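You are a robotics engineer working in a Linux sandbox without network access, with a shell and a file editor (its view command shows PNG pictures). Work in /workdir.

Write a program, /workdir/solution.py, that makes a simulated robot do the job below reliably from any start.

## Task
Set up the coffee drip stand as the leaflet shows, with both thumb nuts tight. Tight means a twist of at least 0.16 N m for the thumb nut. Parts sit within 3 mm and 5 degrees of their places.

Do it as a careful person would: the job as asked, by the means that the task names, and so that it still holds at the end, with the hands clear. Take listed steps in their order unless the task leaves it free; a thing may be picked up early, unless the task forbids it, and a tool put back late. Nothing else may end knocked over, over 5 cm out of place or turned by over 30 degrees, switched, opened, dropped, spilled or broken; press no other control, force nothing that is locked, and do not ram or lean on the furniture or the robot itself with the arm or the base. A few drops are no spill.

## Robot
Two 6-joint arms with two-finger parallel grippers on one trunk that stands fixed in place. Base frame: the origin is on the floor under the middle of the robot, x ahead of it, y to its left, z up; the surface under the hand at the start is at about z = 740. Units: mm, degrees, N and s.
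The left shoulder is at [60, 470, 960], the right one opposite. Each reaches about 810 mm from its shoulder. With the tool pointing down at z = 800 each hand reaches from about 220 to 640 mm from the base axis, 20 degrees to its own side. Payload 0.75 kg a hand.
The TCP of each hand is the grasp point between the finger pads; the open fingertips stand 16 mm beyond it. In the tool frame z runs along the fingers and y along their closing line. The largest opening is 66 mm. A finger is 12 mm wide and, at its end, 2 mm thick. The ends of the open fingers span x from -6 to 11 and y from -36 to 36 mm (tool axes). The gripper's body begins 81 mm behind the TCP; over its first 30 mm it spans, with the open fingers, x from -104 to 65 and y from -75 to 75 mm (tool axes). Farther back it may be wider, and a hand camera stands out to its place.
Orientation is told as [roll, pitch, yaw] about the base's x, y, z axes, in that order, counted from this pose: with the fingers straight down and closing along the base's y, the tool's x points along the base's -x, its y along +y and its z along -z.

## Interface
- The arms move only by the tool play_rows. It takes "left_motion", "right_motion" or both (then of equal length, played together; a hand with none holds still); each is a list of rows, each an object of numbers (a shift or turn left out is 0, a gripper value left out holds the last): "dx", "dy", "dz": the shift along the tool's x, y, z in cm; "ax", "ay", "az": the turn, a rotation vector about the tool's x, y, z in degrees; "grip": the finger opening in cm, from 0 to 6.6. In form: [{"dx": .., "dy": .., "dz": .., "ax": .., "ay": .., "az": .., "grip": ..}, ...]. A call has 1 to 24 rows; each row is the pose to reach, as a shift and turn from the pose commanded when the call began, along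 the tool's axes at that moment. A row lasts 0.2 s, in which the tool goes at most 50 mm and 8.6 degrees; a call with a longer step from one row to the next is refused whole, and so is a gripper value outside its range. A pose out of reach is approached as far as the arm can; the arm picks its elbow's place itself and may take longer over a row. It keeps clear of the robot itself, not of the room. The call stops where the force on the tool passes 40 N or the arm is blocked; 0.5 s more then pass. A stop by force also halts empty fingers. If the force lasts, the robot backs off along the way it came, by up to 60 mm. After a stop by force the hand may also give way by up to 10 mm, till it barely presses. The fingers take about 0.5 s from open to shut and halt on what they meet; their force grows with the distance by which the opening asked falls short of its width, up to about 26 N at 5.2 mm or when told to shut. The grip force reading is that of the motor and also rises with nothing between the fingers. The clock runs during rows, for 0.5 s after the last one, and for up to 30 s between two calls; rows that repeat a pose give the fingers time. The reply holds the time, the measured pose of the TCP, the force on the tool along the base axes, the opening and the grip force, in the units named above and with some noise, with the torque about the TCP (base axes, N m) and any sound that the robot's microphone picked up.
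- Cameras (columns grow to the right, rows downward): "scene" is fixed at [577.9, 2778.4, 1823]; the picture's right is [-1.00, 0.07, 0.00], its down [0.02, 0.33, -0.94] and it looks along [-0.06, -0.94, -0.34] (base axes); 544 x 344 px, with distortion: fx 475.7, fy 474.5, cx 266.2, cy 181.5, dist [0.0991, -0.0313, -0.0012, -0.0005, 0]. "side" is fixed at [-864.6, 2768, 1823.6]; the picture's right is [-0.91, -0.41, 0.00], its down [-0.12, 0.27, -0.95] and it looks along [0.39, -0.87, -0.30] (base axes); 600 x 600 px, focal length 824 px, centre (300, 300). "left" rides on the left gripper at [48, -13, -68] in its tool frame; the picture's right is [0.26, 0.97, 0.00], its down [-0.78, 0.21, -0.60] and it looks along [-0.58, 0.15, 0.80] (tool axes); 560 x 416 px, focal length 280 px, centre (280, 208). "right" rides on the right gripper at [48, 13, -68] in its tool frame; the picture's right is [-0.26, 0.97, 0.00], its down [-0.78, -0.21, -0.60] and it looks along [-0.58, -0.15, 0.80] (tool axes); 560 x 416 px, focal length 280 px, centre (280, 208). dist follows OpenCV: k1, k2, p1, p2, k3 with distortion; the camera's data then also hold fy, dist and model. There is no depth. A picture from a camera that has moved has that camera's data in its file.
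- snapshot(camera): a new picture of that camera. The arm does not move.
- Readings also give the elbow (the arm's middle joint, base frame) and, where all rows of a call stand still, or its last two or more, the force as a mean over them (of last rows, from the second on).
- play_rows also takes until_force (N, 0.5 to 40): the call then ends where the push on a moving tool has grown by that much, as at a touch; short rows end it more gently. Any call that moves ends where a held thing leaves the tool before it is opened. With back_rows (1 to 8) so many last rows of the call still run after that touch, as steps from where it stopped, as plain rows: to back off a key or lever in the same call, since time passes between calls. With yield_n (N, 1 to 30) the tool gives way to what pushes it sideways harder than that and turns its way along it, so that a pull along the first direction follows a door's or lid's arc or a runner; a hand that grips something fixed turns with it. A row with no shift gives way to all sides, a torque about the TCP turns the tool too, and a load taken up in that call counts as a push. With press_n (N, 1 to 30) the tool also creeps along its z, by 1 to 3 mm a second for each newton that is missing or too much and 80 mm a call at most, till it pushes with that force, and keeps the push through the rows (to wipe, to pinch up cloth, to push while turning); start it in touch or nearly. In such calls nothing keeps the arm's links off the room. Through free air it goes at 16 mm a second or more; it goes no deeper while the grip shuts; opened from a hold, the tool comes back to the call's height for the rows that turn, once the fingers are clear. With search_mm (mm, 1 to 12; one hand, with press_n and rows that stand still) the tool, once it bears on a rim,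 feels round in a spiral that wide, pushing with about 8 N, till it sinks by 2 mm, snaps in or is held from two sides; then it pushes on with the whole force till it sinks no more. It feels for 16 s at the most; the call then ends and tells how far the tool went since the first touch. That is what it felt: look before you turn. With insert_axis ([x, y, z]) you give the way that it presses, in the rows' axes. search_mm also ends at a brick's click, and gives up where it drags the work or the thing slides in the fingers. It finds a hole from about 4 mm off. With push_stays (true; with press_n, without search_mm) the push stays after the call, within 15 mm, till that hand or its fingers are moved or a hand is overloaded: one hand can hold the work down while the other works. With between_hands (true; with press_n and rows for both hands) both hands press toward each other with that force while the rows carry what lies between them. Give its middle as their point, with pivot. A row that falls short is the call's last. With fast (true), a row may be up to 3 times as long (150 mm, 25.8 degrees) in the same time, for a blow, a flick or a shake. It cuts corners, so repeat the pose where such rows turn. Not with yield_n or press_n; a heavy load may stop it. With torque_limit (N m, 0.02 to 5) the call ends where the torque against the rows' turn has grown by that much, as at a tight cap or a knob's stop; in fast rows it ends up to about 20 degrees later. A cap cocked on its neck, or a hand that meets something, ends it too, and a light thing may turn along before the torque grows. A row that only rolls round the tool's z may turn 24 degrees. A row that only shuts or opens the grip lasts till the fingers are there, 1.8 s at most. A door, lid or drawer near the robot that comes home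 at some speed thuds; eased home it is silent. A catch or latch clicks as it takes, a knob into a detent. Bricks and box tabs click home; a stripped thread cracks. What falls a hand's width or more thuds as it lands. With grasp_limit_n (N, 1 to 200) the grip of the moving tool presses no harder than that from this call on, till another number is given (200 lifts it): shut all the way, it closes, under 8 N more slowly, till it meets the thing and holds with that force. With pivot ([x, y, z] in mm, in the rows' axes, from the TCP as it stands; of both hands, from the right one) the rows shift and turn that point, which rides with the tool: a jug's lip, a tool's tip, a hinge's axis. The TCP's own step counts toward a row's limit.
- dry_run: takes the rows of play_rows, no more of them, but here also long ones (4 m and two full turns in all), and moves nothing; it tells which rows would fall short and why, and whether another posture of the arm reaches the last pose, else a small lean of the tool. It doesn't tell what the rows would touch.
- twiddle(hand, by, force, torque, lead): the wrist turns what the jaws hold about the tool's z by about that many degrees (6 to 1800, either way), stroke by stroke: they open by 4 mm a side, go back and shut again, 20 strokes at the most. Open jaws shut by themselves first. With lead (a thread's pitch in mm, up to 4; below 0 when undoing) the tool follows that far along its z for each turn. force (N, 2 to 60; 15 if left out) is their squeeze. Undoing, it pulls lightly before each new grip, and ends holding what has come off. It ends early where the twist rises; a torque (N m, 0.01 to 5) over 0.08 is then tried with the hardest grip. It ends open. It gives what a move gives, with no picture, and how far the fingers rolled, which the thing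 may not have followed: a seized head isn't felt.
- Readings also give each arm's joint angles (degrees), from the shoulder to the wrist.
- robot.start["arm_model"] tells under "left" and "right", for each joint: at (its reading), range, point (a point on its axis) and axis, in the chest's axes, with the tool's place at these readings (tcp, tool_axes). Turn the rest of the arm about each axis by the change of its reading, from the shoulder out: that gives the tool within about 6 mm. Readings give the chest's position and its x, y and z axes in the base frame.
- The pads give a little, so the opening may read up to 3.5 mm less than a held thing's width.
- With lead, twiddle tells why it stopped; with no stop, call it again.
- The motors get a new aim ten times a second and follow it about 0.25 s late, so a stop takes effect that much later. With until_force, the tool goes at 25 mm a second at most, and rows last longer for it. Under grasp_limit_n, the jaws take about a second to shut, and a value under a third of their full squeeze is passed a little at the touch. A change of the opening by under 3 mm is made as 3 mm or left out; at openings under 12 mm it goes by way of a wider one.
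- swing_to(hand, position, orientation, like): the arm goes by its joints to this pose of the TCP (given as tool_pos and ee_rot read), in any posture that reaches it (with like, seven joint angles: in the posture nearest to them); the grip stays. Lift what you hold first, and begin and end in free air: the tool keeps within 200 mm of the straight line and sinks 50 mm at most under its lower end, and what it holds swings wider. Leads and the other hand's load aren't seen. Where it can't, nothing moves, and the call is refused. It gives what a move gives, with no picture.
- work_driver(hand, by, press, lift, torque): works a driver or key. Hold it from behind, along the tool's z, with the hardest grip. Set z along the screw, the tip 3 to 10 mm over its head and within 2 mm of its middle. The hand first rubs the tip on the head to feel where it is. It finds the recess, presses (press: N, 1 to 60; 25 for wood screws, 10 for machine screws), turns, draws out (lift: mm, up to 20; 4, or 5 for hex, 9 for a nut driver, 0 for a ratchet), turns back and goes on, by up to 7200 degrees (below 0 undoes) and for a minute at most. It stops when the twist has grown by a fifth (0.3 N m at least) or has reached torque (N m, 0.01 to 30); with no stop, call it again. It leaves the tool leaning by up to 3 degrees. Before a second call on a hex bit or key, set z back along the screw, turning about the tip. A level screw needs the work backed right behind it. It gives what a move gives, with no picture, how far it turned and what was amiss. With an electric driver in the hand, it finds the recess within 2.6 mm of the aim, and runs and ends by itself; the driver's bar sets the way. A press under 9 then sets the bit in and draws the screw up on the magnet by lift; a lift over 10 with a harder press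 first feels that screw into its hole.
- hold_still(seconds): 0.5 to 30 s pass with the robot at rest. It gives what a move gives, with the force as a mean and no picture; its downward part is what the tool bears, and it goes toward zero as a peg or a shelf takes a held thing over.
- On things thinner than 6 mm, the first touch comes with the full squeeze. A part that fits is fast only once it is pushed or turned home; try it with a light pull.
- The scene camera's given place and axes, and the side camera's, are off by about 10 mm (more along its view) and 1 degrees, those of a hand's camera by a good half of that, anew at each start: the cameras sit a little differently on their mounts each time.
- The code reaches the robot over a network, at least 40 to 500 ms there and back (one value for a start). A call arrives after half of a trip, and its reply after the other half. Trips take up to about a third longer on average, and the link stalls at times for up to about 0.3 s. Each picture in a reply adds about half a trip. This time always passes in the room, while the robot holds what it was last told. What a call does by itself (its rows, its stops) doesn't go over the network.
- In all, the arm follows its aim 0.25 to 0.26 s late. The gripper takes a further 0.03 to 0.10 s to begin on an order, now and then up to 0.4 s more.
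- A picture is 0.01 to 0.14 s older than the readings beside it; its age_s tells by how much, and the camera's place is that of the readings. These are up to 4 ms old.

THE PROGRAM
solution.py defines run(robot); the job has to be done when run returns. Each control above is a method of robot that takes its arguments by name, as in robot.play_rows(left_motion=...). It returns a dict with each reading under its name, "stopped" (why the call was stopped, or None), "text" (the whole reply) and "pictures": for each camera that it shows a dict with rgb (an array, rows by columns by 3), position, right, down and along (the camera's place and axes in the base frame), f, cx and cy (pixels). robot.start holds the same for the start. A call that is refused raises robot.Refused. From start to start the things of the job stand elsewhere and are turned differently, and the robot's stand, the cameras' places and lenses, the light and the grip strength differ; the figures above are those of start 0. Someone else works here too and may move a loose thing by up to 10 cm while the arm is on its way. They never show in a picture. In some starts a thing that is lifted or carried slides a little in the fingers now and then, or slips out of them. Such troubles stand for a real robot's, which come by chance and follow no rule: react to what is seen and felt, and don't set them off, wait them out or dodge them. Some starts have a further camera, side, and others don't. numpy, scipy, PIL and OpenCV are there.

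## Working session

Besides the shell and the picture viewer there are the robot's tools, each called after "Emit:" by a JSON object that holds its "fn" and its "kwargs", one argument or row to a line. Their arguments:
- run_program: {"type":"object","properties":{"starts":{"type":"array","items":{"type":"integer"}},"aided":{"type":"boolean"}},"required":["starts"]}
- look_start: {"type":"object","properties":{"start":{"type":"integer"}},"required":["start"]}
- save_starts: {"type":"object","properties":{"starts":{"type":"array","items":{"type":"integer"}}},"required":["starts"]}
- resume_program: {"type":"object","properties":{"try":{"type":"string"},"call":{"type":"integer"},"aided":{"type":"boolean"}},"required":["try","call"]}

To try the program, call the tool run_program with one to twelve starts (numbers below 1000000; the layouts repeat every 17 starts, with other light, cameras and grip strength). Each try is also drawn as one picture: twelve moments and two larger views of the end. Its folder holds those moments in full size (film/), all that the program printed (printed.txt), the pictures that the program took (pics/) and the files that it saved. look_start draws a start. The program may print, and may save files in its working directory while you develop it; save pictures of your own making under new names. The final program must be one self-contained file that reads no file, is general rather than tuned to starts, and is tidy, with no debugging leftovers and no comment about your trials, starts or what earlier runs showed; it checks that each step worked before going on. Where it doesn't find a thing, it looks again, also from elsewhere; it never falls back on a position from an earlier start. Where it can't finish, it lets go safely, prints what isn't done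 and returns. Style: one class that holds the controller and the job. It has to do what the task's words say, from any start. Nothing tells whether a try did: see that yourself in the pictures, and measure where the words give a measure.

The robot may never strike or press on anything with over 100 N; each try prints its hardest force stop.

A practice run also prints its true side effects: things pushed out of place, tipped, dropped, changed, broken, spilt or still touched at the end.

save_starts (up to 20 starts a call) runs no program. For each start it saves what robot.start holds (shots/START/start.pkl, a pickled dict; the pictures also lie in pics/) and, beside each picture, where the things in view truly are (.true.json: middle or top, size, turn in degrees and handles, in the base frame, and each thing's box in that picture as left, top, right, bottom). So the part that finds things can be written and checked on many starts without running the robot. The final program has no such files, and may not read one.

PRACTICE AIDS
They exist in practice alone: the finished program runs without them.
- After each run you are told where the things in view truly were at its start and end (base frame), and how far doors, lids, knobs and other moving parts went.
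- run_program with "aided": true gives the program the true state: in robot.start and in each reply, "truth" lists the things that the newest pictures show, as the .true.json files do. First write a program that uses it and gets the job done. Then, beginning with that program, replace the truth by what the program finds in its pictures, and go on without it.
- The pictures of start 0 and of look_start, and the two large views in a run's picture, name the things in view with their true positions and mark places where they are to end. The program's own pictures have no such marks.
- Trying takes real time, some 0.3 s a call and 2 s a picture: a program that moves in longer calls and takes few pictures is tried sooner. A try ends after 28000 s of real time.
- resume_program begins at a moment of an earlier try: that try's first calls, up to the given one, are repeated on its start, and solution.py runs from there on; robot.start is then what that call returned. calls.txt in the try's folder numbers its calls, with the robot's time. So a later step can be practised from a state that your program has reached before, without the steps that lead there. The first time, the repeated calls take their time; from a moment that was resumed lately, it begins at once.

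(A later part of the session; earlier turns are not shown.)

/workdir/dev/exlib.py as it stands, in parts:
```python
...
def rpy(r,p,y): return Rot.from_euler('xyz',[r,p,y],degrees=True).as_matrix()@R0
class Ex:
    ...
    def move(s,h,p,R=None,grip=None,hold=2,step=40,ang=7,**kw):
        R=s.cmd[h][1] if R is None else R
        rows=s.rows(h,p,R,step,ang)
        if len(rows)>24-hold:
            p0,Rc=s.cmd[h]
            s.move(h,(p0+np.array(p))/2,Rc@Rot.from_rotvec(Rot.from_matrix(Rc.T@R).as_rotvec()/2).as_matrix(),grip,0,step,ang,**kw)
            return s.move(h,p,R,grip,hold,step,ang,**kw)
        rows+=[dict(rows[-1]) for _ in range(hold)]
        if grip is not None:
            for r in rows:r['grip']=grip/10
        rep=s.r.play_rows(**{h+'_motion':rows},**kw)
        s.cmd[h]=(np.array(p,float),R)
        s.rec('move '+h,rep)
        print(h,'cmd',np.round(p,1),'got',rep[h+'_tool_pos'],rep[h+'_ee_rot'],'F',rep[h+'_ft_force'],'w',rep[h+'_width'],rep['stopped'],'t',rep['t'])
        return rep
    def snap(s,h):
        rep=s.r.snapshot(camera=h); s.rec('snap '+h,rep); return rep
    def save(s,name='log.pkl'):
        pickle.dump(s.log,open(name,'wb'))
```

View /workdir/v/a.png

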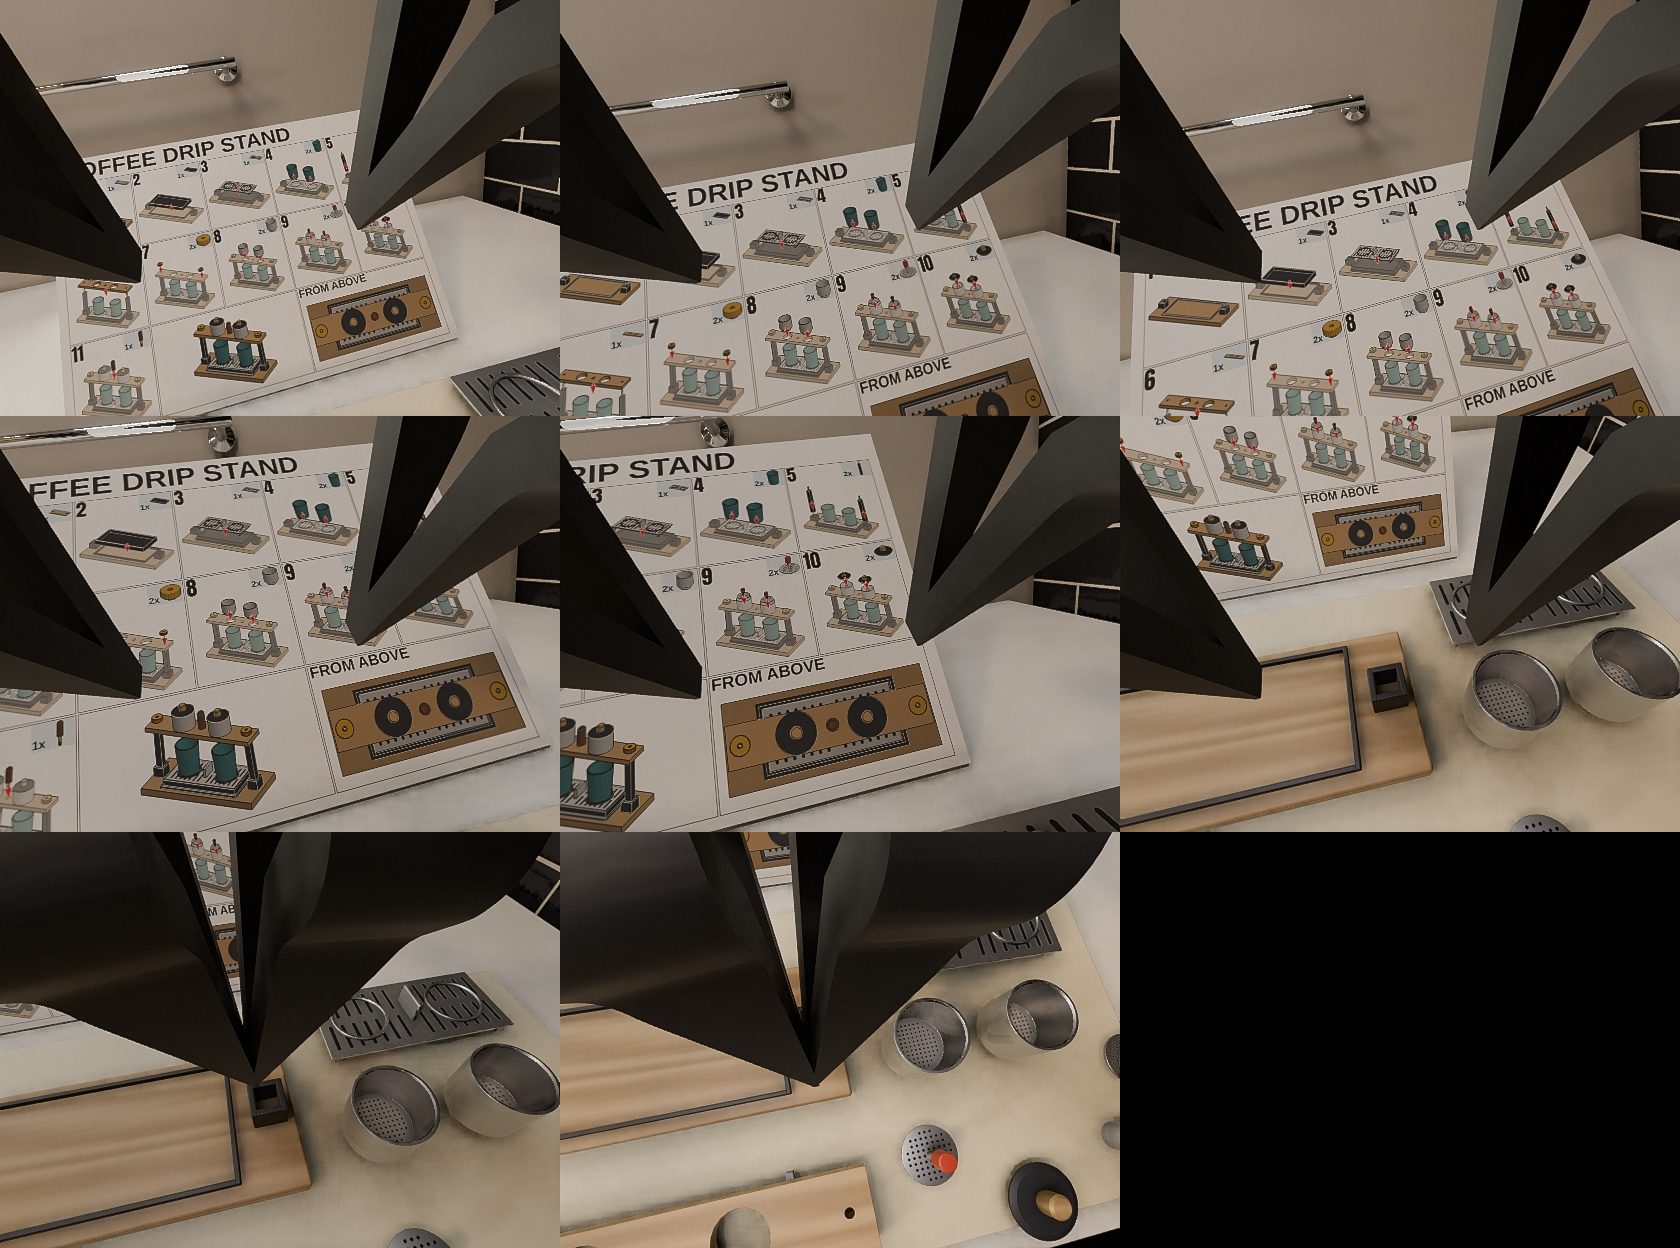

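```bash
cd /workdir; cat > dev/kin0.py <<'E'
def rx(a): c,s=np.cos(a),np.sin(a); return np.array([[1,0,0],[0,c,-s],[0,s,c]])
def ry(a): c,s=np.cos(a),np.sin(a); return np.array([[c,0,s],[0,1,0],[-s,0,c]])
def rz(a): c,s=np.cos(a),np.sin(a); return np.array([[c,-s,0],[s,c,0],[0,0,1]])
SG={'left':-1.,'right':1.}
UP=np.array([59.55,0,300.]); FORE=300.; HAND=199.8
B=np.array([[1,0,0],[0,1,0],[0,0,1.]])
def fk(h,q,full=False):
    s=SG[h]; S=np.array([60,-470*s,960.])
    R1=rz(s*q[0]); R2=R1@ry(q[1]); E=S+R2@UP; R3=R2@ry(q[2]); W=E+R3[:,2]*FORE
    R4=R3@rz(s*q[3]); R5=R4@ry(q[4]); R6=R5@rz(s*q[5]); P=W+R6[:,2]*HAND
    if not full: return P,R6
    ax=np.array([[0,0,s],R1[:,1],R1[:,1],s*R3[:,2],R4[:,1],s*R5[:,2]]); pt=np.array([S,S,E,W,W,W])
    return P,R6,ax,pt
def ik(h,P,R):
    s=SG[h]; S=np.array([60,-470*s,960.]); W=np.asarray(P,float)-R[:,2]*HAND-S
    a=np.arctan2(W[1],W[0]); r=np.hypot(W[0],W[1]); d=np.hypot(r,W[2]); L=np.linalg.norm(UP); o=np.arctan2(UP[0],UP[2])
    c=(d*d-L*L-FORE**2)/(2*L*FORE)
    if c>np.cos(np.radians(6)): return None
    b=np.arccos(c); q2=np.arctan2(r,W[2])-np.arctan2(FORE*np.sin(b),L+FORE*np.cos(b))-o; q3=b+o
    M=(rz(a)@ry(q2+q3)).T@R
    return np.array([s*a,q2,q3,s*np.arctan2(M[1,2],M[0,2]),np.arccos(np.clip(M[2,2],-1,1)),s*np.arctan2(M[2,1],-M[2,0])])
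def jq(rep,h): return np.radians(np.delete(rep[h+'_joint angles'],2))
E
cat > /tmp/m.py <<'E'
exec(open('dev/exlib.py').read()); exec(open('dev/kin0.py').read())
np.set_printoptions(precision=2,suppress=True,linewidth=160)
for s in range(0,17,3):
    d=pickle.load(open(f'shots/{s}/start.pkl','rb'))
    for h in('left','right'):
        m=d['arm_model'][h]; q=np.radians(np.delete(m['at'],2)); P,R=fk(h,q)
        print(h,P-[0,0,960]-m['tcp'],Rot.from_matrix(R@np.array(m['tool_axes'])).as_rotvec(degrees=True), P-d[h+'_tool_pos'])
L=pickle.load(open('runs/003_start3/log.pkl','rb'))
for tag,cmd,rep in L:
    if tag.startswith('move r'):
        h='right'; q=jq(rep,h); P,R=fk(h,q); qq=ik(h,rep[h+'_tool_pos'],rpy(*rep[h+'_ee_rot']))
        print(P-rep[h+'_tool_pos'],np.degrees(q),None if qq is None else np.degrees(qq-q))
E
python3 /tmp/m.py
```

```text
left [-0.02 -0.03 -0.03] [-0.    0.04 -0.05] [ 0.18 -0.03 -0.13]
right [ 0.01  0.02 -0.06] [-0.    0.04  0.04] [ 0.01  0.02 -0.06]
left [-0.09  0.01 -0.07] [ 0.    0.04 -0.05] [ 0.01  0.21 -0.17]
right [-0.14 -0.04 -0.07] [-0.01  0.05  0.05] [-0.04 -0.04  0.13]
left [-0.06 -0.   -0.06] [-0.01  0.04 -0.04] [-0.06 -0.1  -0.26]
right [-0.05  0.02 -0.04] [0.   0.04 0.05] [-0.15 -0.08 -0.04]
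left [-0.07 -0.03 -0.05] [ 0.    0.05 -0.05] [-0.17  0.07  0.05]
right [-0.09  0.01 -0.05] [0.   0.05 0.05] [-0.19  0.01 -0.05]
left [-0.09  0.04 -0.1 ] [ 0.01  0.05 -0.05] [ 0.01 -0.06 -0.1 ]
right [-0.13 -0.02 -0.1 ] [-0.    0.05  0.05] [-0.03 -0.02 -0.1 ]
left [-0.01 -0.04 -0.08] [-0.    0.04 -0.04] [0.09 0.06 0.02]
right [-0.14  0.01 -0.11] [-0.    0.05  0.05] [-0.14 -0.09 -0.31]
[-0.49  0.04 -0.03] [ 54.6  35.8  56.9 -30.   67.3  61.3] [-0.04  0.06 -0.1  -0.01  0.01  0.05]
[-0.04  0.24 -0.46] [ 47.8  44.3  41.3 -30.3  67.9  52.6] [-0.02 -0.11  0.14 -0.01 -0.09  0.06]
[-0.39  0.44 -0.48] [ 49.4  58.3  14.9 -29.5  79.7  47.8] None
[-0.16 -0.22 -0.03] [ 49.5  53.4  44.7 -34.1  59.4  61.1] [ 0.    0.05 -0.1   0.01  0.    0.03]
[-0.04  0.01  0.07] [ 40.8  35.5  80.4 -39.5  40.4  65.6] [-0.02 -0.01  0.03  0.02 -0.07  0.09]
[-0.26  0.19 -0.3 ] [44.6 33.1 69.1  0.3 78.  44.6] [-0.   -0.1   0.11 -0.08 -0.14  0.05]
[-0.11  0.12 -0.26] [44.6 33.1 68.8  0.4 78.4 44.6] [ 0.02 -0.02 -0.01 -0.11  0.02  0.07]
[-0.28  0.24 -0.44] [ 38.9  50.6  39.4  16.5 108.9  41.3] [-0.03 -0.1   0.08 -0.03 -0.07  0.13]
```

```bash
cd /workdir; cat > dev/ex2.py <<'E'
CAM={'left':np.array([48,-13,-68.]),'right':np.array([48,13,-68.])}
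def run(robot):
    e=Ex(robot); rng=np.random.default_rng(int(robot.start['left_tool_pos'][0]*10))
    T=[t for t in robot.start['truth'] if t['name']=='stand post']
    bx=min(t['centre'][0] for t in T)+50; by=T[0]['centre'][1]-400
    try:
        for h,o in(('right','left'),('left','right')):
            s=SG[h]
            e.move(o,[300,480*s,1050],rpy(0,0,0))
            e.snap(o)
            n=0
            while n<26:
                P=np.array([bx+rng.uniform(-100,120),by-s*rng.uniform(-40,230),rng.uniform(850,1000)])
                R=rpy(s*rng.uniform(-5,35),rng.uniform(-30,20),s*rng.uniform(-25,75))
                if h=='left' and P[2]<935 and P[1]>by+150: continue
                q=ik(h,P,R)
                if q is None or q[2]<np.radians(25) or q[1]>np.radians(66) or q[4]<.4 or abs(q[3])>1.4 or q[4]>np.radians(120) or abs(q[5])>2.6: continue
                # base should be in the free part of the view
                c=R.T@(np.array([bx+10,by-s*70,760])-P)-CAM[h]
                al=np.array([-.58,-.15*s,.8]); dn=np.array([-.78,-.21*s,-.6]); rt=np.cross(dn,al)
                u=c@rt/(c@al); v=c@dn/(c@al)
                if c@al<0 or abs(u)>.5 or not -.5<v<-.02: continue
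                if P[0]>bx+100 and P[2]<900: continue
                n+=1
                e.move(h,P,R,hold=3); e.snap(h)
            e.move(h,[bx-20,by-s*200,960],rpy(0,10,0))
            for w in (50,35,20,10,0,66):
                e.move(h,e.cmd[h][0],None,grip=w,hold=4); e.snap(h)
    finally: e.save()
E
cat dev/exlib.py dev/kin0.py dev/ex2.py > solution.py
```

```text
(no output)
```

Emit:
{"fn": "run_program", "kwargs": {
  "starts": [3,15,2],
  "aided": true
}}

```text
start 3: the program ran to its end; ended at 165 s after 134 calls; force stops 0; side effects: none; picture: runs/004_start3/film.png
truly, at the start (base frame, mm): drip pan middle [532.0, 305.0, 757.0], turned -90.0 degrees; drip grid middle [538.0, -275.0, 766.0], turned -90.0 degrees; stand bridge middle [318.0, 15.0, 762.0], turned -90.0 degrees; coffee brush middle [320.0, -360.0, 787.0], turned -90.0 degrees; coffee beaker middle [422.0, 230.0, 785.0], turned -90.0 degrees; filter cup middle [430.0, -195.0, 777.0], turned -90.0 degrees; press disc middle [340.0, -190.0, 767.0], turned -90.0 degrees; filter lid middle [288.0, -271.0, 761.0], turned -55.0 degrees; stand post middle [380.0, 415.0, 825.0], turned -90.0 degrees; coffee beaker middle [422.0, 320.0, 785.0], turned -90.0 degrees; filter cup middle [430.0, -283.0, 777.0], turned -90.0 degrees; press disc middle [383.0, -404.0, 767.0], turned -161.0 degrees; filter lid middle [299.0, 422.0, 761.0], turned -107.0 degrees; stand post middle [445.0, 415.0, 825.0], turned -90.0 degrees; thumb nut middle [282.0, 283.0, 755.0], turned 145.0 degrees; thumb nut middle [305.0, 226.0, 755.0], turned 39.0 degrees
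truly, at the end (base frame, mm): drip pan middle [532.0, 305.0, 757.0], turned -90.0 degrees; drip grid middle [538.0, -275.0, 766.0], turned -90.0 degrees; stand bridge middle [318.0, 15.0, 762.0], turned -90.0 degrees; coffee brush middle [320.0, -360.0, 787.0], turned -90.0 degrees; coffee beaker middle [422.0, 230.0, 785.0], turned -90.0 degrees; filter cup middle [430.0, -195.0, 777.0], turned -90.0 degrees; press disc middle [340.0, -190.0, 767.0], turned -90.0 degrees; filter lid middle [288.0, -271.0, 761.0], turned -55.0 degrees; stand post middle [380.0, 415.0, 825.0], turned -90.0 degrees; coffee beaker middle [422.0, 320.0, 785.0], turned -90.0 degrees; filter cup middle [430.0, -283.0, 777.0], turned -90.0 degrees; press disc middle [383.0, -404.0, 767.0], turned -161.0 degrees; filter lid middle [299.0, 422.0, 761.0], turned -107.0 degrees; stand post middle [445.0, 415.0, 825.0], turned -90.0 degrees; thumb nut middle [282.0, 283.0, 755.0], turned 145.0 degrees; thumb nut middle [305.0, 226.0, 755.0], turned 39.0 degrees
None t 110.3
left cmd [371.5  71.3 872.4] got [372.0, 74.3, 857.8] [-4.2, -13.1, -71.7] F [6.2, -5.5, -2.1] w 66.1 None t 114.0
left cmd [358.8 138.  910.6] got [359.3, 137.7, 902.0] [-20.1, -12.6, -16.9] F [6.3, -5.3, -2.5] w 66.1 None t 116.8
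left cmd [374.8 129.2 961.4] got [375.9, 130.5, 965.5] [0.6, 10.5, -6.5] F [-6.9, 7.2, -2.7] w 66.1 None t 119.1
left cmd [358.6 137.4 946.9] got [358.6, 137.3, 937.1] [-6.6, -19.2, -73.7] F [5.6, -5.2, 0.2] w 66.1 None t 122.6
left cmd [340.8  65.1 851.8] got [340.8, 67.0, 854.5] [-13.8, -21.4, -19.4] F [-3.5, 6.5, 2.3] w 66.1 None t 125.5
left cmd [348.6 184.7 946.8] got [348.5, 186.9, 932.8] [-0.7, 9.9, -15.0] F [1.1, -1.4, -4.6] w 66.1 None t 127.8
left cmd [394.   84.2 879.4] got [396.0, 85.9, 879.7] [3.8, 12.1, -12.4] F [-9.1, 9.2, -0.6] w 66.1 None t 129.8
left cmd [411.2  65.1 940.3] got [412.9, 65.0, 943.0] [1.7, 12.0, -74.1] F [-8.9, 12.0, -3.2] w 66.1 None t 132.9
left cmd [410.5  22.3 859. ] got [409.9, 27.0, 838.7] [1.0, 0.0, -17.0] F [4.0, -5.2, -2.2] w 66.1 None t 136.0
left cmd [364.7 106.2 872.9] got [364.4, 106.1, 861.6] [-13.6, -3.9, -4.3] F [5.3, -7.2, -1.7] w 66.1 None t 137.9
left cmd [435.1  35.4 872.7] got [436.3, 34.5, 874.1] [-3.6, 14.6, 20.3] F [-11.7, 10.1, -1.5] w 66.1 None t 140.2
left cmd [436.1 112.7 943.3] got [435.3, 112.0, 927.4] [-15.5, 15.5, 17.6] F [9.0, -6.3, 0.0] w 66.1 None t 142.0
left cmd [409.9 119.  938.4] got [409.8, 119.8, 927.9] [-28.1, -4.5, 21.3] F [6.4, -4.8, -1.4] w 66.1 None t 144.1
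left cmd [332.4 139.1 932. ] got [334.0, 139.6, 923.9] [-13.5, -24.1, -13.7] F [5.3, -5.3, -1.6] w 66.1 None t 146.6
left cmd [389.8 239.2 982.9] got [386.9, 238.6, 984.7] [-12.0, -7.5, -72.1] F [-5.6, 2.8, -1.6] w 66.1 None t 149.6
left cmd [410. 215. 960.] got [409.6, 215.9, 962.6] [-0.3, 9.9, 0.0] F [-4.3, 2.9, -1.6] w 66.1 None t 152.9
left cmd [410. 215. 960.] got [410.0, 215.6, 962.7] [-0.3, 9.9, -0.1] F [-5.6, 4.9, -2.9] w 50.0 None t 154.7
left cmd [410. 215. 960.] got [410.3, 215.4, 962.8] [-0.3, 9.9, -0.1] F [-4.9, 3.4, -0.5] w 34.9 None t 156.5
left cmd [410. 215. 960.] got [410.3, 215.4, 962.8] [-0.3, 9.9, -0.1] F [-3.7, 2.2, -0.2] w 20.0 None t 158.4
left cmd [410. 215. 960.] got [410.3, 215.4, 962.6] [-0.3, 9.9, -0.1] F [-3.7, 2.0, -0.7] w 10.1 None t 160.5
left cmd [410. 215. 960.] got [410.3, 215.4, 962.5] [-0.3, 9.9, -0.1] F [-1.8, 0.7, 0.1] w 0.0 None t 162.3
left cmd [410. 215. 960.] got [410.4, 215.4, 962.4] [-0.3, 10.0, -0.1] F [-2.5, 2.0, 0.4] w 66.1 None t 164.4

start 15: the program ran to its end; ended at 168 s after 134 calls; force stops 0; side effects: none; picture: runs/004_start15/film.png
truly, at the start (base frame, mm): drip pan middle [601.0, 320.0, 757.0], turned 103.0 degrees; drip grid middle [652.0, -390.0, 762.0], turned -41.0 degrees; stand bridge middle [368.0, -35.0, 762.0], turned -90.0 degrees; coffee brush middle [370.0, -410.0, 787.0], turned -90.0 degrees; coffee beaker middle [472.0, 180.0, 785.0], turned -90.0 degrees; filter cup middle [475.0, -256.0, 777.0], turned 19.0 degrees; press disc middle [390.0, -240.0, 767.0], turned -90.0 degrees; filter lid middle [368.0, -330.0, 761.0], turned 5.0 degrees; stand post middle [430.0, 365.0, 825.0], turned -90.0 degrees; coffee beaker middle [472.0, 270.0, 785.0], turned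 -90.0 degrees; filter cup middle [480.0, -333.0, 777.0], turned -90.0 degrees; press disc middle [432.0, -421.0, 767.0], turned -54.0 degrees; filter lid middle [378.0, 300.0, 761.0], turned -90.0 degrees; stand post middle [495.0, 365.0, 825.0], turned -90.0 degrees; thumb nut middle [383.0, 218.0, 755.0], turned -9.0 degrees; thumb nut middle [314.0, 151.0, 753.0], turned -99.0 degrees
truly, at the end (base frame, mm): drip pan middle [601.0, 320.0, 757.0], turned 103.0 degrees; drip grid middle [652.0, -390.0, 762.0], turned -41.0 degrees; stand bridge middle [368.0, -35.0, 762.0], turned -90.0 degrees; coffee brush middle [370.0, -410.0, 787.0], turned -90.0 degrees; coffee beaker middle [472.0, 180.0, 785.0], turned -90.0 degrees; filter cup middle [525.0, -223.0, 777.0], turned 9.0 degrees; press disc middle [390.0, -240.0, 767.0], turned -90.0 degrees; filter lid middle [368.0, -330.0, 761.0], turned 5.0 degrees; stand post middle [430.0, 365.0, 825.0], turned -90.0 degrees; coffee beaker middle [472.0, 270.0, 785.0], turned -90.0 degrees; filter cup middle [480.0, -333.0, 777.0], turned -90.0 degrees; press disc middle [432.0, -421.0, 767.0], turned -54.0 degrees; filter lid middle [378.0, 300.0, 761.0], turned -90.0 degrees; stand post middle [495.0, 365.0, 825.0], turned -90.0 degrees; thumb nut middle [383.0, 218.0, 755.0], turned -9.0 degrees; thumb nut middle [314.0, 151.0, 753.0], turned -99.0 degrees
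 66.0 None t 114.5
left cmd [478.9  53.7 903.6] got [478.2, 54.6, 884.0] [-0.7, -3.2, -34.0] F [13.3, -13.2, 1.4] w 66.0 None t 116.8
left cmd [438.3  66.4 939.2] got [437.8, 65.6, 923.0] [-20.2, -1.8, -24.9] F [9.4, -8.6, 0.6] w 66.0 None t 118.9
left cmd [454.6  82.1 941.1] got [454.1, 81.8, 943.3] [-6.4, 15.4, 13.6] F [-12.7, 9.6, -2.7] w 66.0 None t 121.5
left cmd [426.1 121.8 991.4] got [427.5, 120.5, 979.1] [-20.0, -9.0, -20.0] F [8.0, -6.6, 1.1] w 66.0 None t 124.2
left cmd [394.4 -10.  980. ] got [395.9, -9.2, 980.9] [-11.2, -8.0, 7.4] F [-7.3, 10.9, -4.2] w 66.0 None t 126.5
left cmd [484.3  78.8 920.6] got [484.4, 78.7, 923.8] [-17.0, 12.3, 12.3] F [-8.0, 4.9, -1.3] w 66.0 None t 128.6
left cmd [476.4   9.7 886.1] got [476.9, 11.6, 869.1] [-14.2, -16.1, 7.1] F [7.1, -7.1, -0.3] w 66.0 None t 130.8
left cmd [398.   50.8 851.6] got [399.0, 52.1, 843.6] [-3.3, -2.2, -74.4] F [4.1, -4.9, -1.8] w 66.0 None t 134.5
left cmd [427.9 102.5 953.9] got [428.1, 101.7, 940.3] [-23.6, -3.3, -5.9] F [7.1, -6.3, 0.2] w 66.0 None t 138.0
left cmd [444.2 100.8 994.2] got [444.3, 102.2, 997.0] [-4.9, -14.0, -63.2] F [-7.6, 6.7, -3.0] w 66.0 None t 141.1
left cmd [472.9 101.3 951.8] got [473.9, 100.3, 958.8] [-13.5, -15.5, -41.6] F [1.1, -1.2, 2.5] w 66.0 None t 143.2
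left cmd [458.5   9.2 889.9] got [459.9, 9.5, 892.1] [-21.1, 10.1, 8.7] F [-10.1, 9.2, -1.3] w 66.0 None t 146.3
left cmd [481.  143.5 967.7] got [480.8, 142.5, 952.8] [-7.4, -12.5, -62.7] F [9.9, -7.4, 1.3] w 66.0 None t 149.8
left cmd [393.2 180.5 991.3] got [395.0, 182.2, 983.3] [-2.5, -25.4, -65.3] F [7.5, -3.7, 0.4] w 66.0 None t 151.7
left cmd [422.7 189.5 943.4] got [422.3, 188.1, 950.7] [-25.1, -25.3, -26.1] F [0.9, 0.6, 2.3] w 66.0 None t 154.1
left cmd [460. 165. 960.] got [460.8, 165.4, 962.1] [-0.5, 9.9, -0.1] F [-9.7, 7.0, -2.6] w 66.0 None t 156.8
left cmd [460. 165. 960.] got [461.1, 165.5, 961.6] [-0.2, 10.1, 0.0] F [-9.9, 7.6, -3.3] w 49.9 None t 158.6
left cmd [460. 165. 960.] got [461.3, 165.2, 961.3] [-0.2, 10.1, 0.0] F [0.9, 0.3, 2.3] w 34.9 None t 160.4
left cmd [460. 165. 960.] got [461.2, 165.2, 961.1] [-0.2, 10.1, 0.0] F [0.0, -0.6, 0.6] w 19.9 None t 162.3
left cmd [460. 165. 960.] got [461.2, 165.2, 960.8] [-0.2, 10.1, 0.0] F [-0.1, 0.0, 1.5] w 10.0 None t 164.2
left cmd [460. 165. 960.] got [461.2, 165.1, 960.6] [-0.2, 10.2, 0.0] F [0.2, -0.1, 2.1] w 0.0 None t 166.1
left cmd [460. 165. 960.] got [461.2, 165.1, 960.3] [-0.2, 10.2, 0.0] F [-0.2, 0.5, 1.0] w 66.0 None t 168.2

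start 2: the program ran to its end; ended at 173 s after 134 calls; force stops 0; side effects: none; picture: runs/004_start2/film.png
truly, at the start (base frame, mm): drip pan middle [632.0, 255.0, 757.0], turned -90.0 degrees; drip grid middle [638.0, -325.0, 766.0], turned -90.0 degrees; stand bridge middle [418.0, -35.0, 762.0], turned -90.0 degrees; coffee brush middle [420.0, -410.0, 787.0], turned -90.0 degrees; coffee beaker middle [514.0, 199.0, 785.0], turned -100.0 degrees; filter cup middle [607.0, -484.0, 773.0], turned -171.0 degrees; press disc middle [534.0, -249.0, 767.0], turned 13.0 degrees; filter lid middle [482.0, -441.0, 761.0], turned -74.0 degrees; stand post middle [480.0, 365.0, 825.0], turned -90.0 degrees; coffee beaker middle [382.0, 343.0, 785.0], turned 87.0 degrees; filter cup middle [482.0, -349.0, 777.0], turned 154.0 degrees; press disc middle [363.0, -316.0, 766.0], turned -91.0 degrees; filter lid middle [376.0, 248.0, 761.0], turned -81.0 degrees; stand post middle [545.0, 365.0, 825.0], turned -90.0 degrees; thumb nut middle [419.0, 158.0, 755.0], turned -135.0 degrees; thumb nut middle [360.0, 163.0, 749.0], turned 126.0 degrees
truly, at the end (base frame, mm): drip pan middle [632.0, 255.0, 757.0], turned -90.0 degrees; drip grid middle [638.0, -325.0, 766.0], turned -90.0 degrees; stand bridge middle [418.0, -35.0, 762.0], turned -90.0 degrees; coffee brush middle [420.0, -410.0, 787.0], turned -90.0 degrees; coffee beaker middle [514.0, 199.0, 785.0], turned -100.0 degrees; filter cup middle [607.0, -484.0, 773.0], turned -171.0 degrees; press disc middle [534.0, -249.0, 767.0], turned 13.0 degrees; filter lid middle [482.0, -441.0, 761.0], turned -74.0 degrees; stand post middle [480.0, 365.0, 825.0], turned -90.0 degrees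; coffee beaker middle [382.0, 343.0, 785.0], turned 87.0 degrees; filter cup middle [482.0, -349.0, 777.0], turned 154.0 degrees; press disc middle [363.0, -316.0, 766.0], turned -91.0 degrees; filter lid middle [376.0, 248.0, 761.0], turned -81.0 degrees; stand post middle [545.0, 365.0, 825.0], turned -90.0 degrees; thumb nut middle [419.0, 158.0, 755.0], turned -135.0 degrees; thumb nut middle [360.0, 163.0, 749.0], turned 126.0 degrees
one t 119.2
left cmd [519.9 129.3 971. ] got [518.7, 129.1, 973.6] [-19.5, -18.4, -52.0] F [-12.8, 6.3, -3.3] w 65.9 None t 122.5
left cmd [439.6 137.1 987.3] got [442.9, 136.0, 975.4] [-14.9, 7.8, 12.4] F [8.6, -5.7, 0.7] w 65.9 None t 125.8
left cmd [544.4 153.1 999.1] got [544.0, 152.2, 999.9] [-27.6, -2.1, -18.2] F [-13.9, 5.9, -5.1] w 65.9 None t 128.2
left cmd [461.6 107.4 920.5] got [462.0, 108.4, 906.3] [-9.7, -8.5, -47.9] F [9.9, -7.5, 0.3] w 65.9 None t 130.5
left cmd [483.2  28.6 914.8] got [483.0, 30.8, 917.0] [-10.0, -22.9, -29.6] F [-4.9, 5.9, 0.4] w 65.9 None t 132.6
left cmd [507.4  73.2 880.8] got [506.1, 71.9, 882.4] [-24.9, 1.0, 3.6] F [-11.2, 7.0, -0.9] w 65.9 None t 135.2
left cmd [465.7  64.1 952.1] got [467.5, 64.8, 936.8] [2.1, -16.8, -37.9] F [8.1, -10.0, 0.8] w 65.9 None t 138.1
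left cmd [468.1  46.5 859.6] got [468.2, 47.8, 862.5] [-10.1, -8.1, 18.5] F [-9.2, 9.6, 0.2] w 65.9 None t 141.0
left cmd [444.8 112.3 965. ] got [443.7, 109.9, 953.9] [-19.5, -11.9, 17.7] F [7.0, -7.4, 1.0] w 65.9 None t 143.2
left cmd [491.5  85.3 854.2] got [490.0, 84.6, 855.9] [-15.7, -15.7, -46.7] F [-9.9, 6.8, -0.3] w 65.9 None t 146.5
left cmd [525.3 191.7 956.3] got [524.2, 191.4, 944.9] [-19.4, 7.0, -13.6] F [-8.3, 3.2, -4.4] w 65.9 None t 149.0
left cmd [454.1  47.7 993.3] got [455.5, 48.7, 995.9] [-8.1, -1.7, 12.0] F [-11.4, 12.6, -5.0] w 65.9 None t 151.4
left cmd [497.3  66.3 993.9] got [497.7, 65.4, 976.4] [-20.9, -2.8, -6.0] F [11.7, -8.9, 2.4] w 65.9 None t 153.5
left cmd [462.1 187.2 975.8] got [462.4, 186.0, 966.1] [-8.3, -26.1, -65.6] F [9.0, -4.8, 0.3] w 65.9 None t 156.7
left cmd [475.7 110.4 985.3] got [474.8, 111.9, 987.7] [-6.0, -14.4, -46.6] F [-9.1, 8.1, -4.4] w 65.9 None t 158.8
left cmd [510. 165. 960.] got [510.4, 162.3, 966.2] [-0.8, 9.0, -0.2] F [0.9, -0.3, 2.5] w 65.9 None t 161.5
left cmd [510. 165. 960.] got [508.7, 163.8, 962.2] [-0.2, 9.9, -0.3] F [-4.2, 3.2, -1.5] w 50.0 None t 163.3
left cmd [510. 165. 960.] got [508.2, 163.9, 960.2] [0.0, 10.4, 0.0] F [-2.8, 2.1, 0.4] w 35.0 None t 165.3
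left cmd [510. 165. 960.] got [508.9, 163.8, 961.9] [-0.3, 10.1, -0.1] F [-2.5, 1.7, 1.3] w 19.9 None t 167.2
left cmd [510. 165. 960.] got [509.0, 163.8, 961.7] [-0.3, 10.1, -0.1] F [0.3, 0.3, 1.4] w 10.1 None t 169.1
left cmd [510. 165. 960.] got [509.4, 163.8, 959.9] [-0.2, 10.2, -0.1] F [0.4, -0.4, 1.0] w 0.0 None t 171.1
left cmd [510. 165. 960.] got [509.4, 164.0, 962.2] [-0.2, 10.0, -0.2] F [-1.9, 0.8, 0.0] w 65.7 None t 173.2
```

```bash
ls /workdir/runs
```

```text
002_start4
003_start3
004_start15
004_start2
004_start3
```

```bash
cd /workdir; cat > /tmp/m.py <<'E'
exec(open('dev/exlib.py').read()); exec(open('dev/kin0.py').read())
np.set_printoptions(precision=2,suppress=True,linewidth=200)
for run,h in (('004_start3','right'),('004_start2','left')):
    L=pickle.load(open(f'runs/{run}/log.pkl','rb')); qp=None
    print(run,h)
    for tag,cmd,rep in L:
        if tag=='move '+h:
            qc=ik(h,*cmd[h]); q=ik(h,rep[h+'_tool_pos'],rpy(*rep[h+'_ee_rot']))
            if qp is not None: print(' '.join('%4d:%5.2f'%(a,b) for a,b in zip(np.degrees(qc-qp),np.degrees(q-qc))),'  q2,3: %d %d'%tuple(np.degrees(q[1:3])))
            qp=qc
E
python3 /tmp/m.py
```

```text
004_start3 right
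  -4: 0.07    2:-0.69    5:-0.43    2: 0.02  -14: 0.26    9:-0.37   q2,3: 34 71
 -19:-0.01   19:-0.60  -36: 0.39   20: 0.20   34: 0.02    5:-0.16   q2,3: 54 36
   5:-0.31  -33: 1.12   57:-0.30  -15: 0.59  -37: 0.15   20:-0.70   q2,3: 22 93
   1: 0.04    3:-0.74    2:-0.37    7: 0.42  -10: 0.13  -18:-0.21   q2,3: 24 95
  -1: 0.24    7:-0.93  -20: 0.93  -13: 0.41   27:-0.63   -1: 0.44   q2,3: 31 76
  -5:-0.12  -16: 1.36    9:-0.58    8: 0.30    0: 0.08   -8: 0.06   q2,3: 17 83
   1:-0.24   31:-0.83  -37: 0.90   18: 0.07   26:-0.42  -26:-0.10   q2,3: 46 47
   0:-0.33  -22: 1.10   46:-0.14   -8: 0.78  -42: 0.30   15:-0.90   q2,3: 26 93
   6:-0.15   13:-0.82  -25: 0.49  -21: 0.29   14:-0.14    4:-0.10   q2,3: 37 68
 -13: 0.06  -21: 1.28   46:-0.76   45: 0.02  -23: 0.74   14: 0.10   q2,3: 18 113
  -5:-0.07   27:-0.62  -69: 0.75  -17: 0.65   43:-0.40  -53: 0.12   q2,3: 43 45
  25:-0.27  -31: 0.85   53: 0.09  -29: 0.43  -34:-0.37   59:-0.42   q2,3: 14 99
 -27: 0.08   34:-1.08  -35: 1.16   35: 0.36   30:-0.49  -49:-0.23   q2,3: 46 64
   5:-0.77  -29: 1.68   18:-0.48  -13: 1.00   -9: 0.26  -11:-0.68   q2,3: 19 81
   2:-0.59   -4: 1.31    9:-0.37    5: 0.57  -15: 0.49   22:-0.84   q2,3: 13 90
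  15:-0.10   -3: 0.80   20:-0.38    2: 0.28  -30: 0.45   44:-0.16   q2,3: 9 110
  -6:-0.04    0: 0.64    8:-0.33  -26: 1.29   -9:-0.09  -12:-0.85   q2,3: 9 119
  -2: 0.08    0:-0.17    0:-0.53   45: 0.51   13:-0.02   -1:-0.80   q2,3: 9 119
   3:-0.26   20:-1.24  -56: 1.34  -18: 0.65   33:-0.46   47:-0.42   q2,3: 29 64
   2:-0.16   20:-0.64  -25:-0.81  -27: 0.70   28: 0.56  -72: 0.11   q2,3: 50 36
  15:-0.15    0:-0.52   11:-0.30    2: 0.12  -19: 0.03   41:-0.22   q2,3: 50 48
 -12:-0.10  -27: 1.47   33: 0.00   25: 0.22  -16:-0.22  -14:-0.27   q2,3: 24 82
   6:-0.04   14:-0.52  -24: 0.01  -23: 0.06   11: 0.07  -10: 0.18   q2,3: 36 58
   5:-0.05  -11: 1.41   29:-0.47   -9:-0.08  -35: 0.42   28: 0.08   q2,3: 27 87
 -12: 0.21   -3: 1.16    9:-0.35   27:-0.20   -5: 0.39   24: 0.10   q2,3: 23 97
  -9:-0.18    2:-1.28  -23: 1.14  -13: 0.59   52:-0.41  -17: 0.02   q2,3: 24 74
   0:-0.22    0:-1.22    0: 1.05    0: 0.61    0:-0.39    0:-0.41   q2,3: 24 74
   0:-0.25    0:-0.96    0: 0.61    0: 0.48    0: 0.12    0:-0.42   q2,3: 24 74
   0:-0.23    0:-0.90    0: 0.52    0: 0.43    0: 0.07    0:-0.40   q2,3: 24 74
   0:-0.25    0:-0.93    0: 0.54    0: 0.45    0:-0.05    0:-0.41   q2,3: 24 74
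   0:-0.24    0:-0.89    0: 0.52    0: 0.45    0:-0.07    0:-0.41   q2,3: 24 74
   0:-0.38    0:-0.82    0: 0.40    0: 0.49    0: 0.07    0:-0.53   q2,3: 24 74
 -38:-0.78  -47: 0.43   40: 0.07   -5: 1.38    0:-0.02  -38:-0.83   q2,3: -22 114
004_start2 left
  46:-0.19   76:-0.17  -78: 0.03    1: 0.28   -9: 0.10   50:-0.22   q2,3: 54 35
  -4: 0.17    3:-0.05   -4:-0.32   -1: 0.38   16:-0.20  -11: 0.26   q2,3: 57 30
  -5: 0.13    3: 0.56   -1:-1.53   23: 0.07   -3: 0.92  -43: 0.81   q2,3: 62 27
  -5: 0.01  -48: 1.63   62:-0.45    8: 0.31  -31: 0.37    3:-0.60   q2,3: 15 91
   0: 0.10   16:-0.44  -14: 0.35    3:-0.15    9:-0.05   -7: 0.25   q2,3: 29 77
  21:-0.11   -2:-0.43   -2: 0.25  -50: 0.20   -6:-0.02   73: 0.09   q2,3: 27 75
  -9: 0.11   -5: 1.66   18:-0.55   28: 0.38  -30: 0.48  -15:-0.33   q2,3: 23 93
  -3: 0.09   15:-0.27  -48: 0.00   -9: 0.34   64: 0.05  -24: 0.29   q2,3: 37 45
  -1: 0.09  -11: 1.68   34:-0.48   20:-0.02  -31: 0.48  -60: 0.30   q2,3: 27 79
 -12:-0.01   -5: 1.75    6:-0.64   10: 0.20    6: 0.24   23:-0.32   q2,3: 22 85
  25:-0.20   19:-0.46  -12: 0.16  -47: 0.53  -28: 0.20   82:-0.40   q2,3: 38 73
 -19: 0.00    0:-0.33  -23: 0.17   36: 0.24   38: 0.11  -97: 0.36   q2,3: 39 50
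   7:-0.16  -15: 1.80   20:-0.69   -9: 0.12   -4: 0.04   75:-0.22   q2,3: 26 70
 -10: 0.06   22: 0.22  -38:-0.55   11: 0.15   17: 0.33  -36: 0.47   q2,3: 47 31
  14:-0.25  -13: 2.00   35:-0.85  -15: 0.33  -24: 0.79  -23: 0.22   q2,3: 35 67
   6:-0.16    4:-0.23   -4:-0.13   -6: 0.07  -16: 0.77   25:-0.19   q2,3: 38 63
  -9: 0.18    5:-0.20   -4: 0.06   17:-0.01    9: 0.03   19: 0.01   q2,3: 44 59
  11:-0.21  -11: 1.90    4:-0.68  -27: 0.13    2: 0.42  -21: 0.04   q2,3: 35 63
   0:-0.09   11:-0.21   -3:-0.22    1: 0.01   -2: 0.68   55:-0.05   q2,3: 44 59
  -4: 0.31  -26: 1.60   26:-0.71    2:-0.13  -11: 0.74   -7: 0.26   q2,3: 20 85
  -7: 0.07   24:-0.21  -20: 0.09   21: 0.20    9: 0.21  -81: 0.12   q2,3: 43 65
 -11:-0.00   -1: 1.03  -17: 0.40    0: 0.24   31:-0.18   33:-0.22   q2,3: 42 48
  22:-0.20    4: 0.53  -17:-1.53  -17: 0.09    2: 1.02   46:-0.18   q2,3: 46 29
  -8: 0.04   -4: 1.95   11:-0.48   13: 0.01  -13: 0.36  -28: 0.05   q2,3: 43 41
 -11: 0.10  -24: 1.40   46:-0.42    9:-0.06  -20: 0.38  -82: 0.20   q2,3: 17 88
  11:-0.08   14:-0.59  -27: 0.55  -17: 0.04   14:-0.15   40: 0.11   q2,3: 30 61Traceback (most recent call last):
  File "/tmp/m.py", line 9, in <module>
    if qp is not None: print(' '.join('%4d:%5.2f'%(a,b) for a,b in zip(np.degrees(qc-qp),np.degrees(q-qc))),'  q2,3: %d %d'%tuple(np.degrees(q[1:3])))
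                                                                                  ~~^~~
TypeError: unsupported operand type(s) for -: 'NoneType' and 'float'
```

```bash
cd /workdir; cat > dev/tools.py <<'E'
import cv2,glob,os,sys
from PIL import Image
np.set_printoptions(precision=2,suppress=True,linewidth=200)
def shots(run):
    L=pickle.load(open(f'/workdir/runs/{run}/log.pkl','rb')); out=[]; last=None; qprev={}
    for tag,cmd,rep in L:
        if tag.startswith('snap'):
            h=tag.split()[1]; p=rep['pictures'][h]
            out.append(dict(h=h,rgb=p['rgb'],C=np.array(p['position']),Rc=np.array([p['right'],p['down'],p['along']]).T,f=p['f'],P=np.array(last[h+'_tool_pos']),R=rpy(*last[h+'_ee_rot']),q=jq(last,h),w=last[h+'_width'],truth=rep.get('truth'),cmd=cmd[h],rep=last))
        else: last=rep
    return out
def proj(X,C,Rc,f=279.8):
    c=(np.asarray(X,float)-C)@Rc
    return np.stack([f*c[...,0]/c[...,2]+279.5,f*c[...,1]/c[...,2]+207.5],-1)
def sheet(ims,cols,name='v/a.png',rot=True):
    H,W=ims[0].shape[:2]; rows=(len(ims)+cols-1)//cols
    S=np.zeros((H*rows,W*cols,3),np.uint8)
    for k,im in enumerate(ims): S[k//cols*H:k//cols*H+H,k%cols*W:k%cols*W+W]=im[::-1,::-1] if rot else im
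    Image.fromarray(S).save('/workdir/'+name)
E
cat > /tmp/m.py <<'E'
for f in('exlib','kin0','tools'): exec(open(f'dev/{f}.py').read())
S=shots('004_start3'); ims=[]
for k in (1,2,3,5,9,10,35,36,38):
    s=S[k]; im=s['rgb'].copy()
    for t in s['truth']:
        u=proj([*t['centre'][:2],t['foot_top_z'][1]],s['C'],s['Rc']); cv2.circle(im,tuple(int(x) for x in u),3,(255,0,255),-1)
    for y in(-115,15,145):
        u=proj([430,y,762],s['C'],s['Rc']); cv2.circle(im,tuple(int(x) for x in u),3,(0,255,0),-1)
    ims.append(im)
sheet(ims,3)
E
python3 /tmp/m.py
```

```text
(no output)
```

View /workdir/v/a.png

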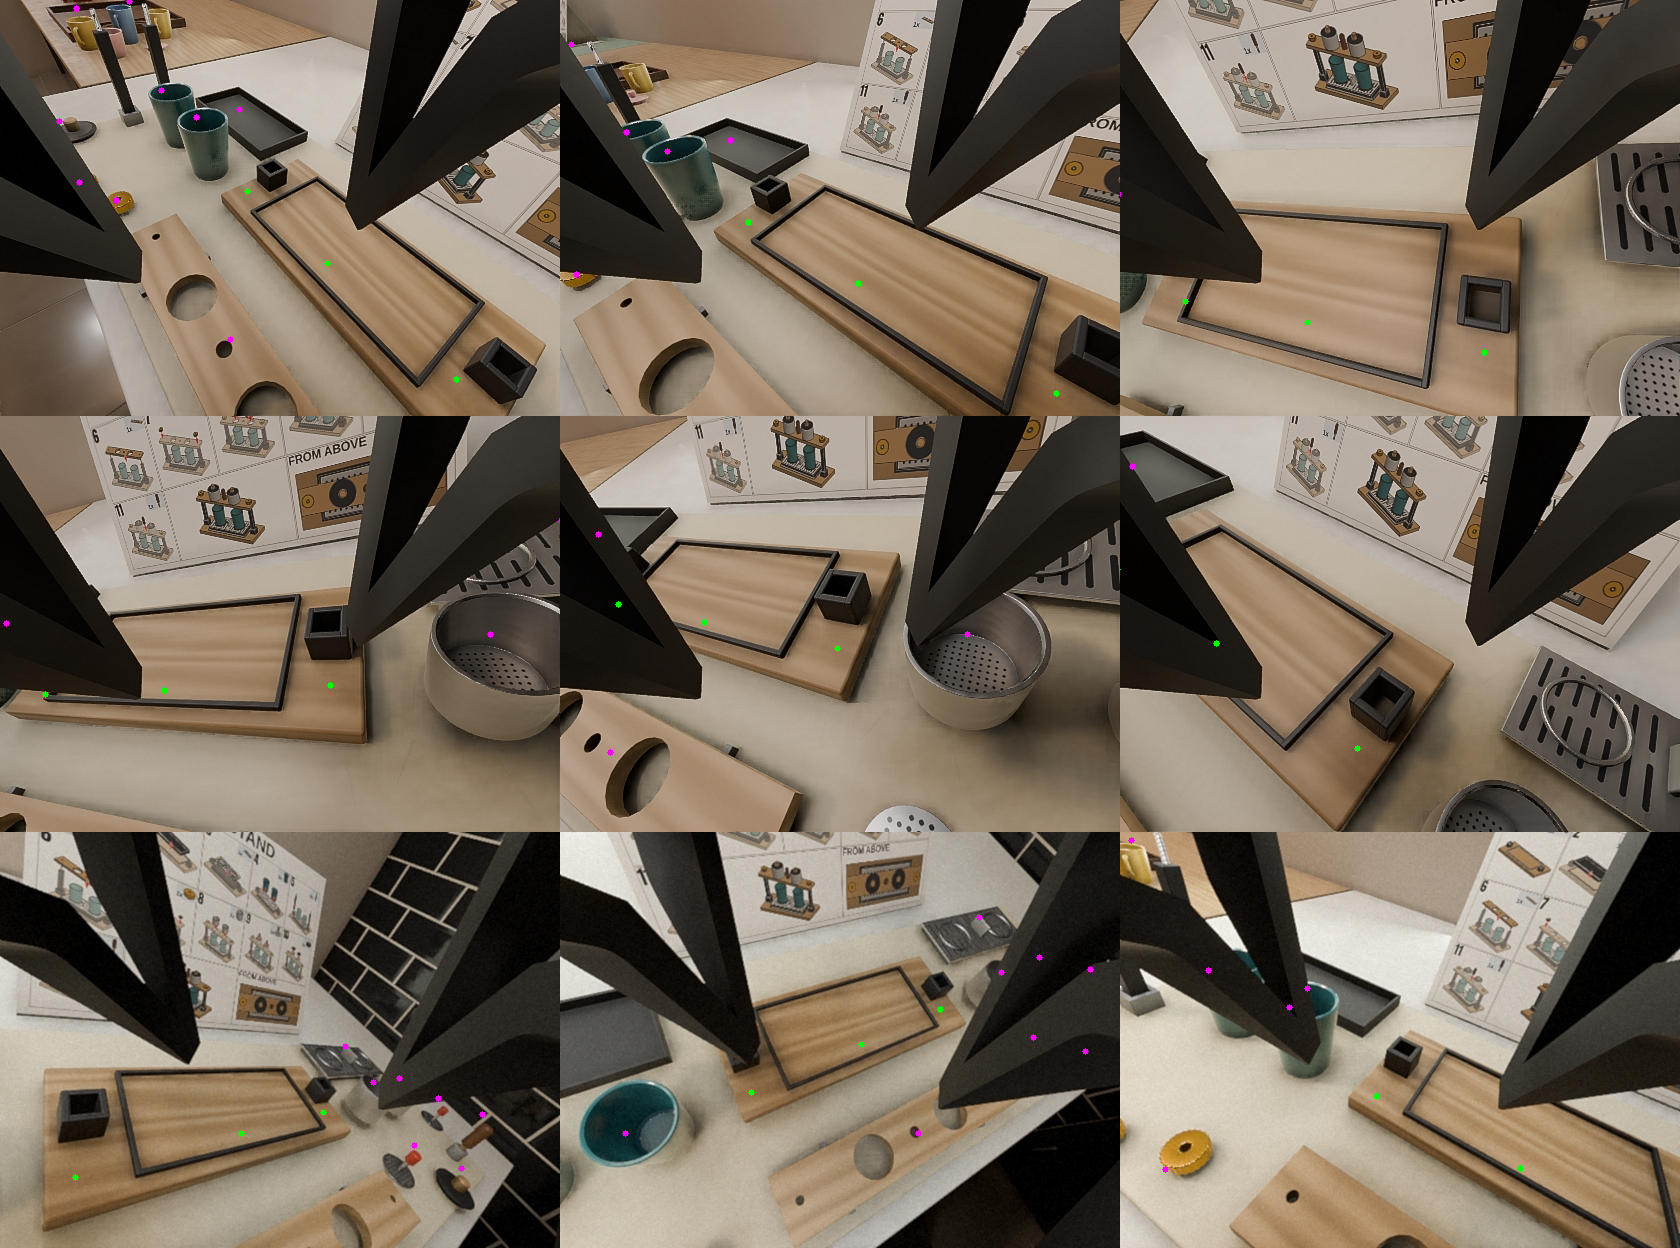

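```bash
cd /workdir; sed -i "s/^        print(h,'cmd'/        if 0: print(h,'cmd'/" dev/exlib.py; cat > dev/ex3.py <<'E'
def run(robot):
    e=Ex(robot)
    T=robot.start['truth']
    try:
        for h,o,names in(('right','left',['filter cup','press disc','filter lid','coffee brush','drip grid','stand bridge']),('left','right',['thumb nut','coffee beaker','drip pan','stand post'])):
            s=SG[h]
            e.move(o,[300,480*s,1050],rpy(0,0,0))
            for n in names:
                ts=[t for t in T if t['name']==n and (t['centre'][1]*s<0 or n=='stand bridge')]
                for t in (ts if n=='thumb nut' else ts[:1]):
                    top=np.array([*t['centre'][:2],t['foot_top_z'][1]])
                    if n=='stand bridge': top[1]-=90
                    for r,p,y,d in((0,15,0,32),(0,-20,0,32),(0,-10,60*s,32),(0,5,-45*s,45)):
                        R=rz(np.radians(y))@rpy(r,p,0); P=top-R[:,2]*d+R[:,0]*10
                        if n=='thumb nut' and y: P[2]+=20
                        if n=='drip pan': P[2]+=50
                        if ik(h,P,R) is None: continue
                        c=e.cmd[h][0]; e.move(h,[c[0],c[1],max(c[2],950 if h=='left' else 870)],hold=0)
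                        e.move(h,[P[0],P[1],max(P[2],950 if h=='left' else 870)],R,hold=0)
                        rep=e.move(h,P,R,hold=3); e.snap(h)
                        if rep['stopped']: print(n,rep['stopped']); e.cmd[h]=(np.array(rep[h+'_tool_pos']),rpy(*rep[h+'_ee_rot']))
            c=e.cmd[h][0]; e.move(h,[c[0],c[1],1000],hold=0)
    finally: e.save()
E
cat dev/exlib.py dev/kin0.py dev/ex3.py > solution.py
```

```text
(no output)
```

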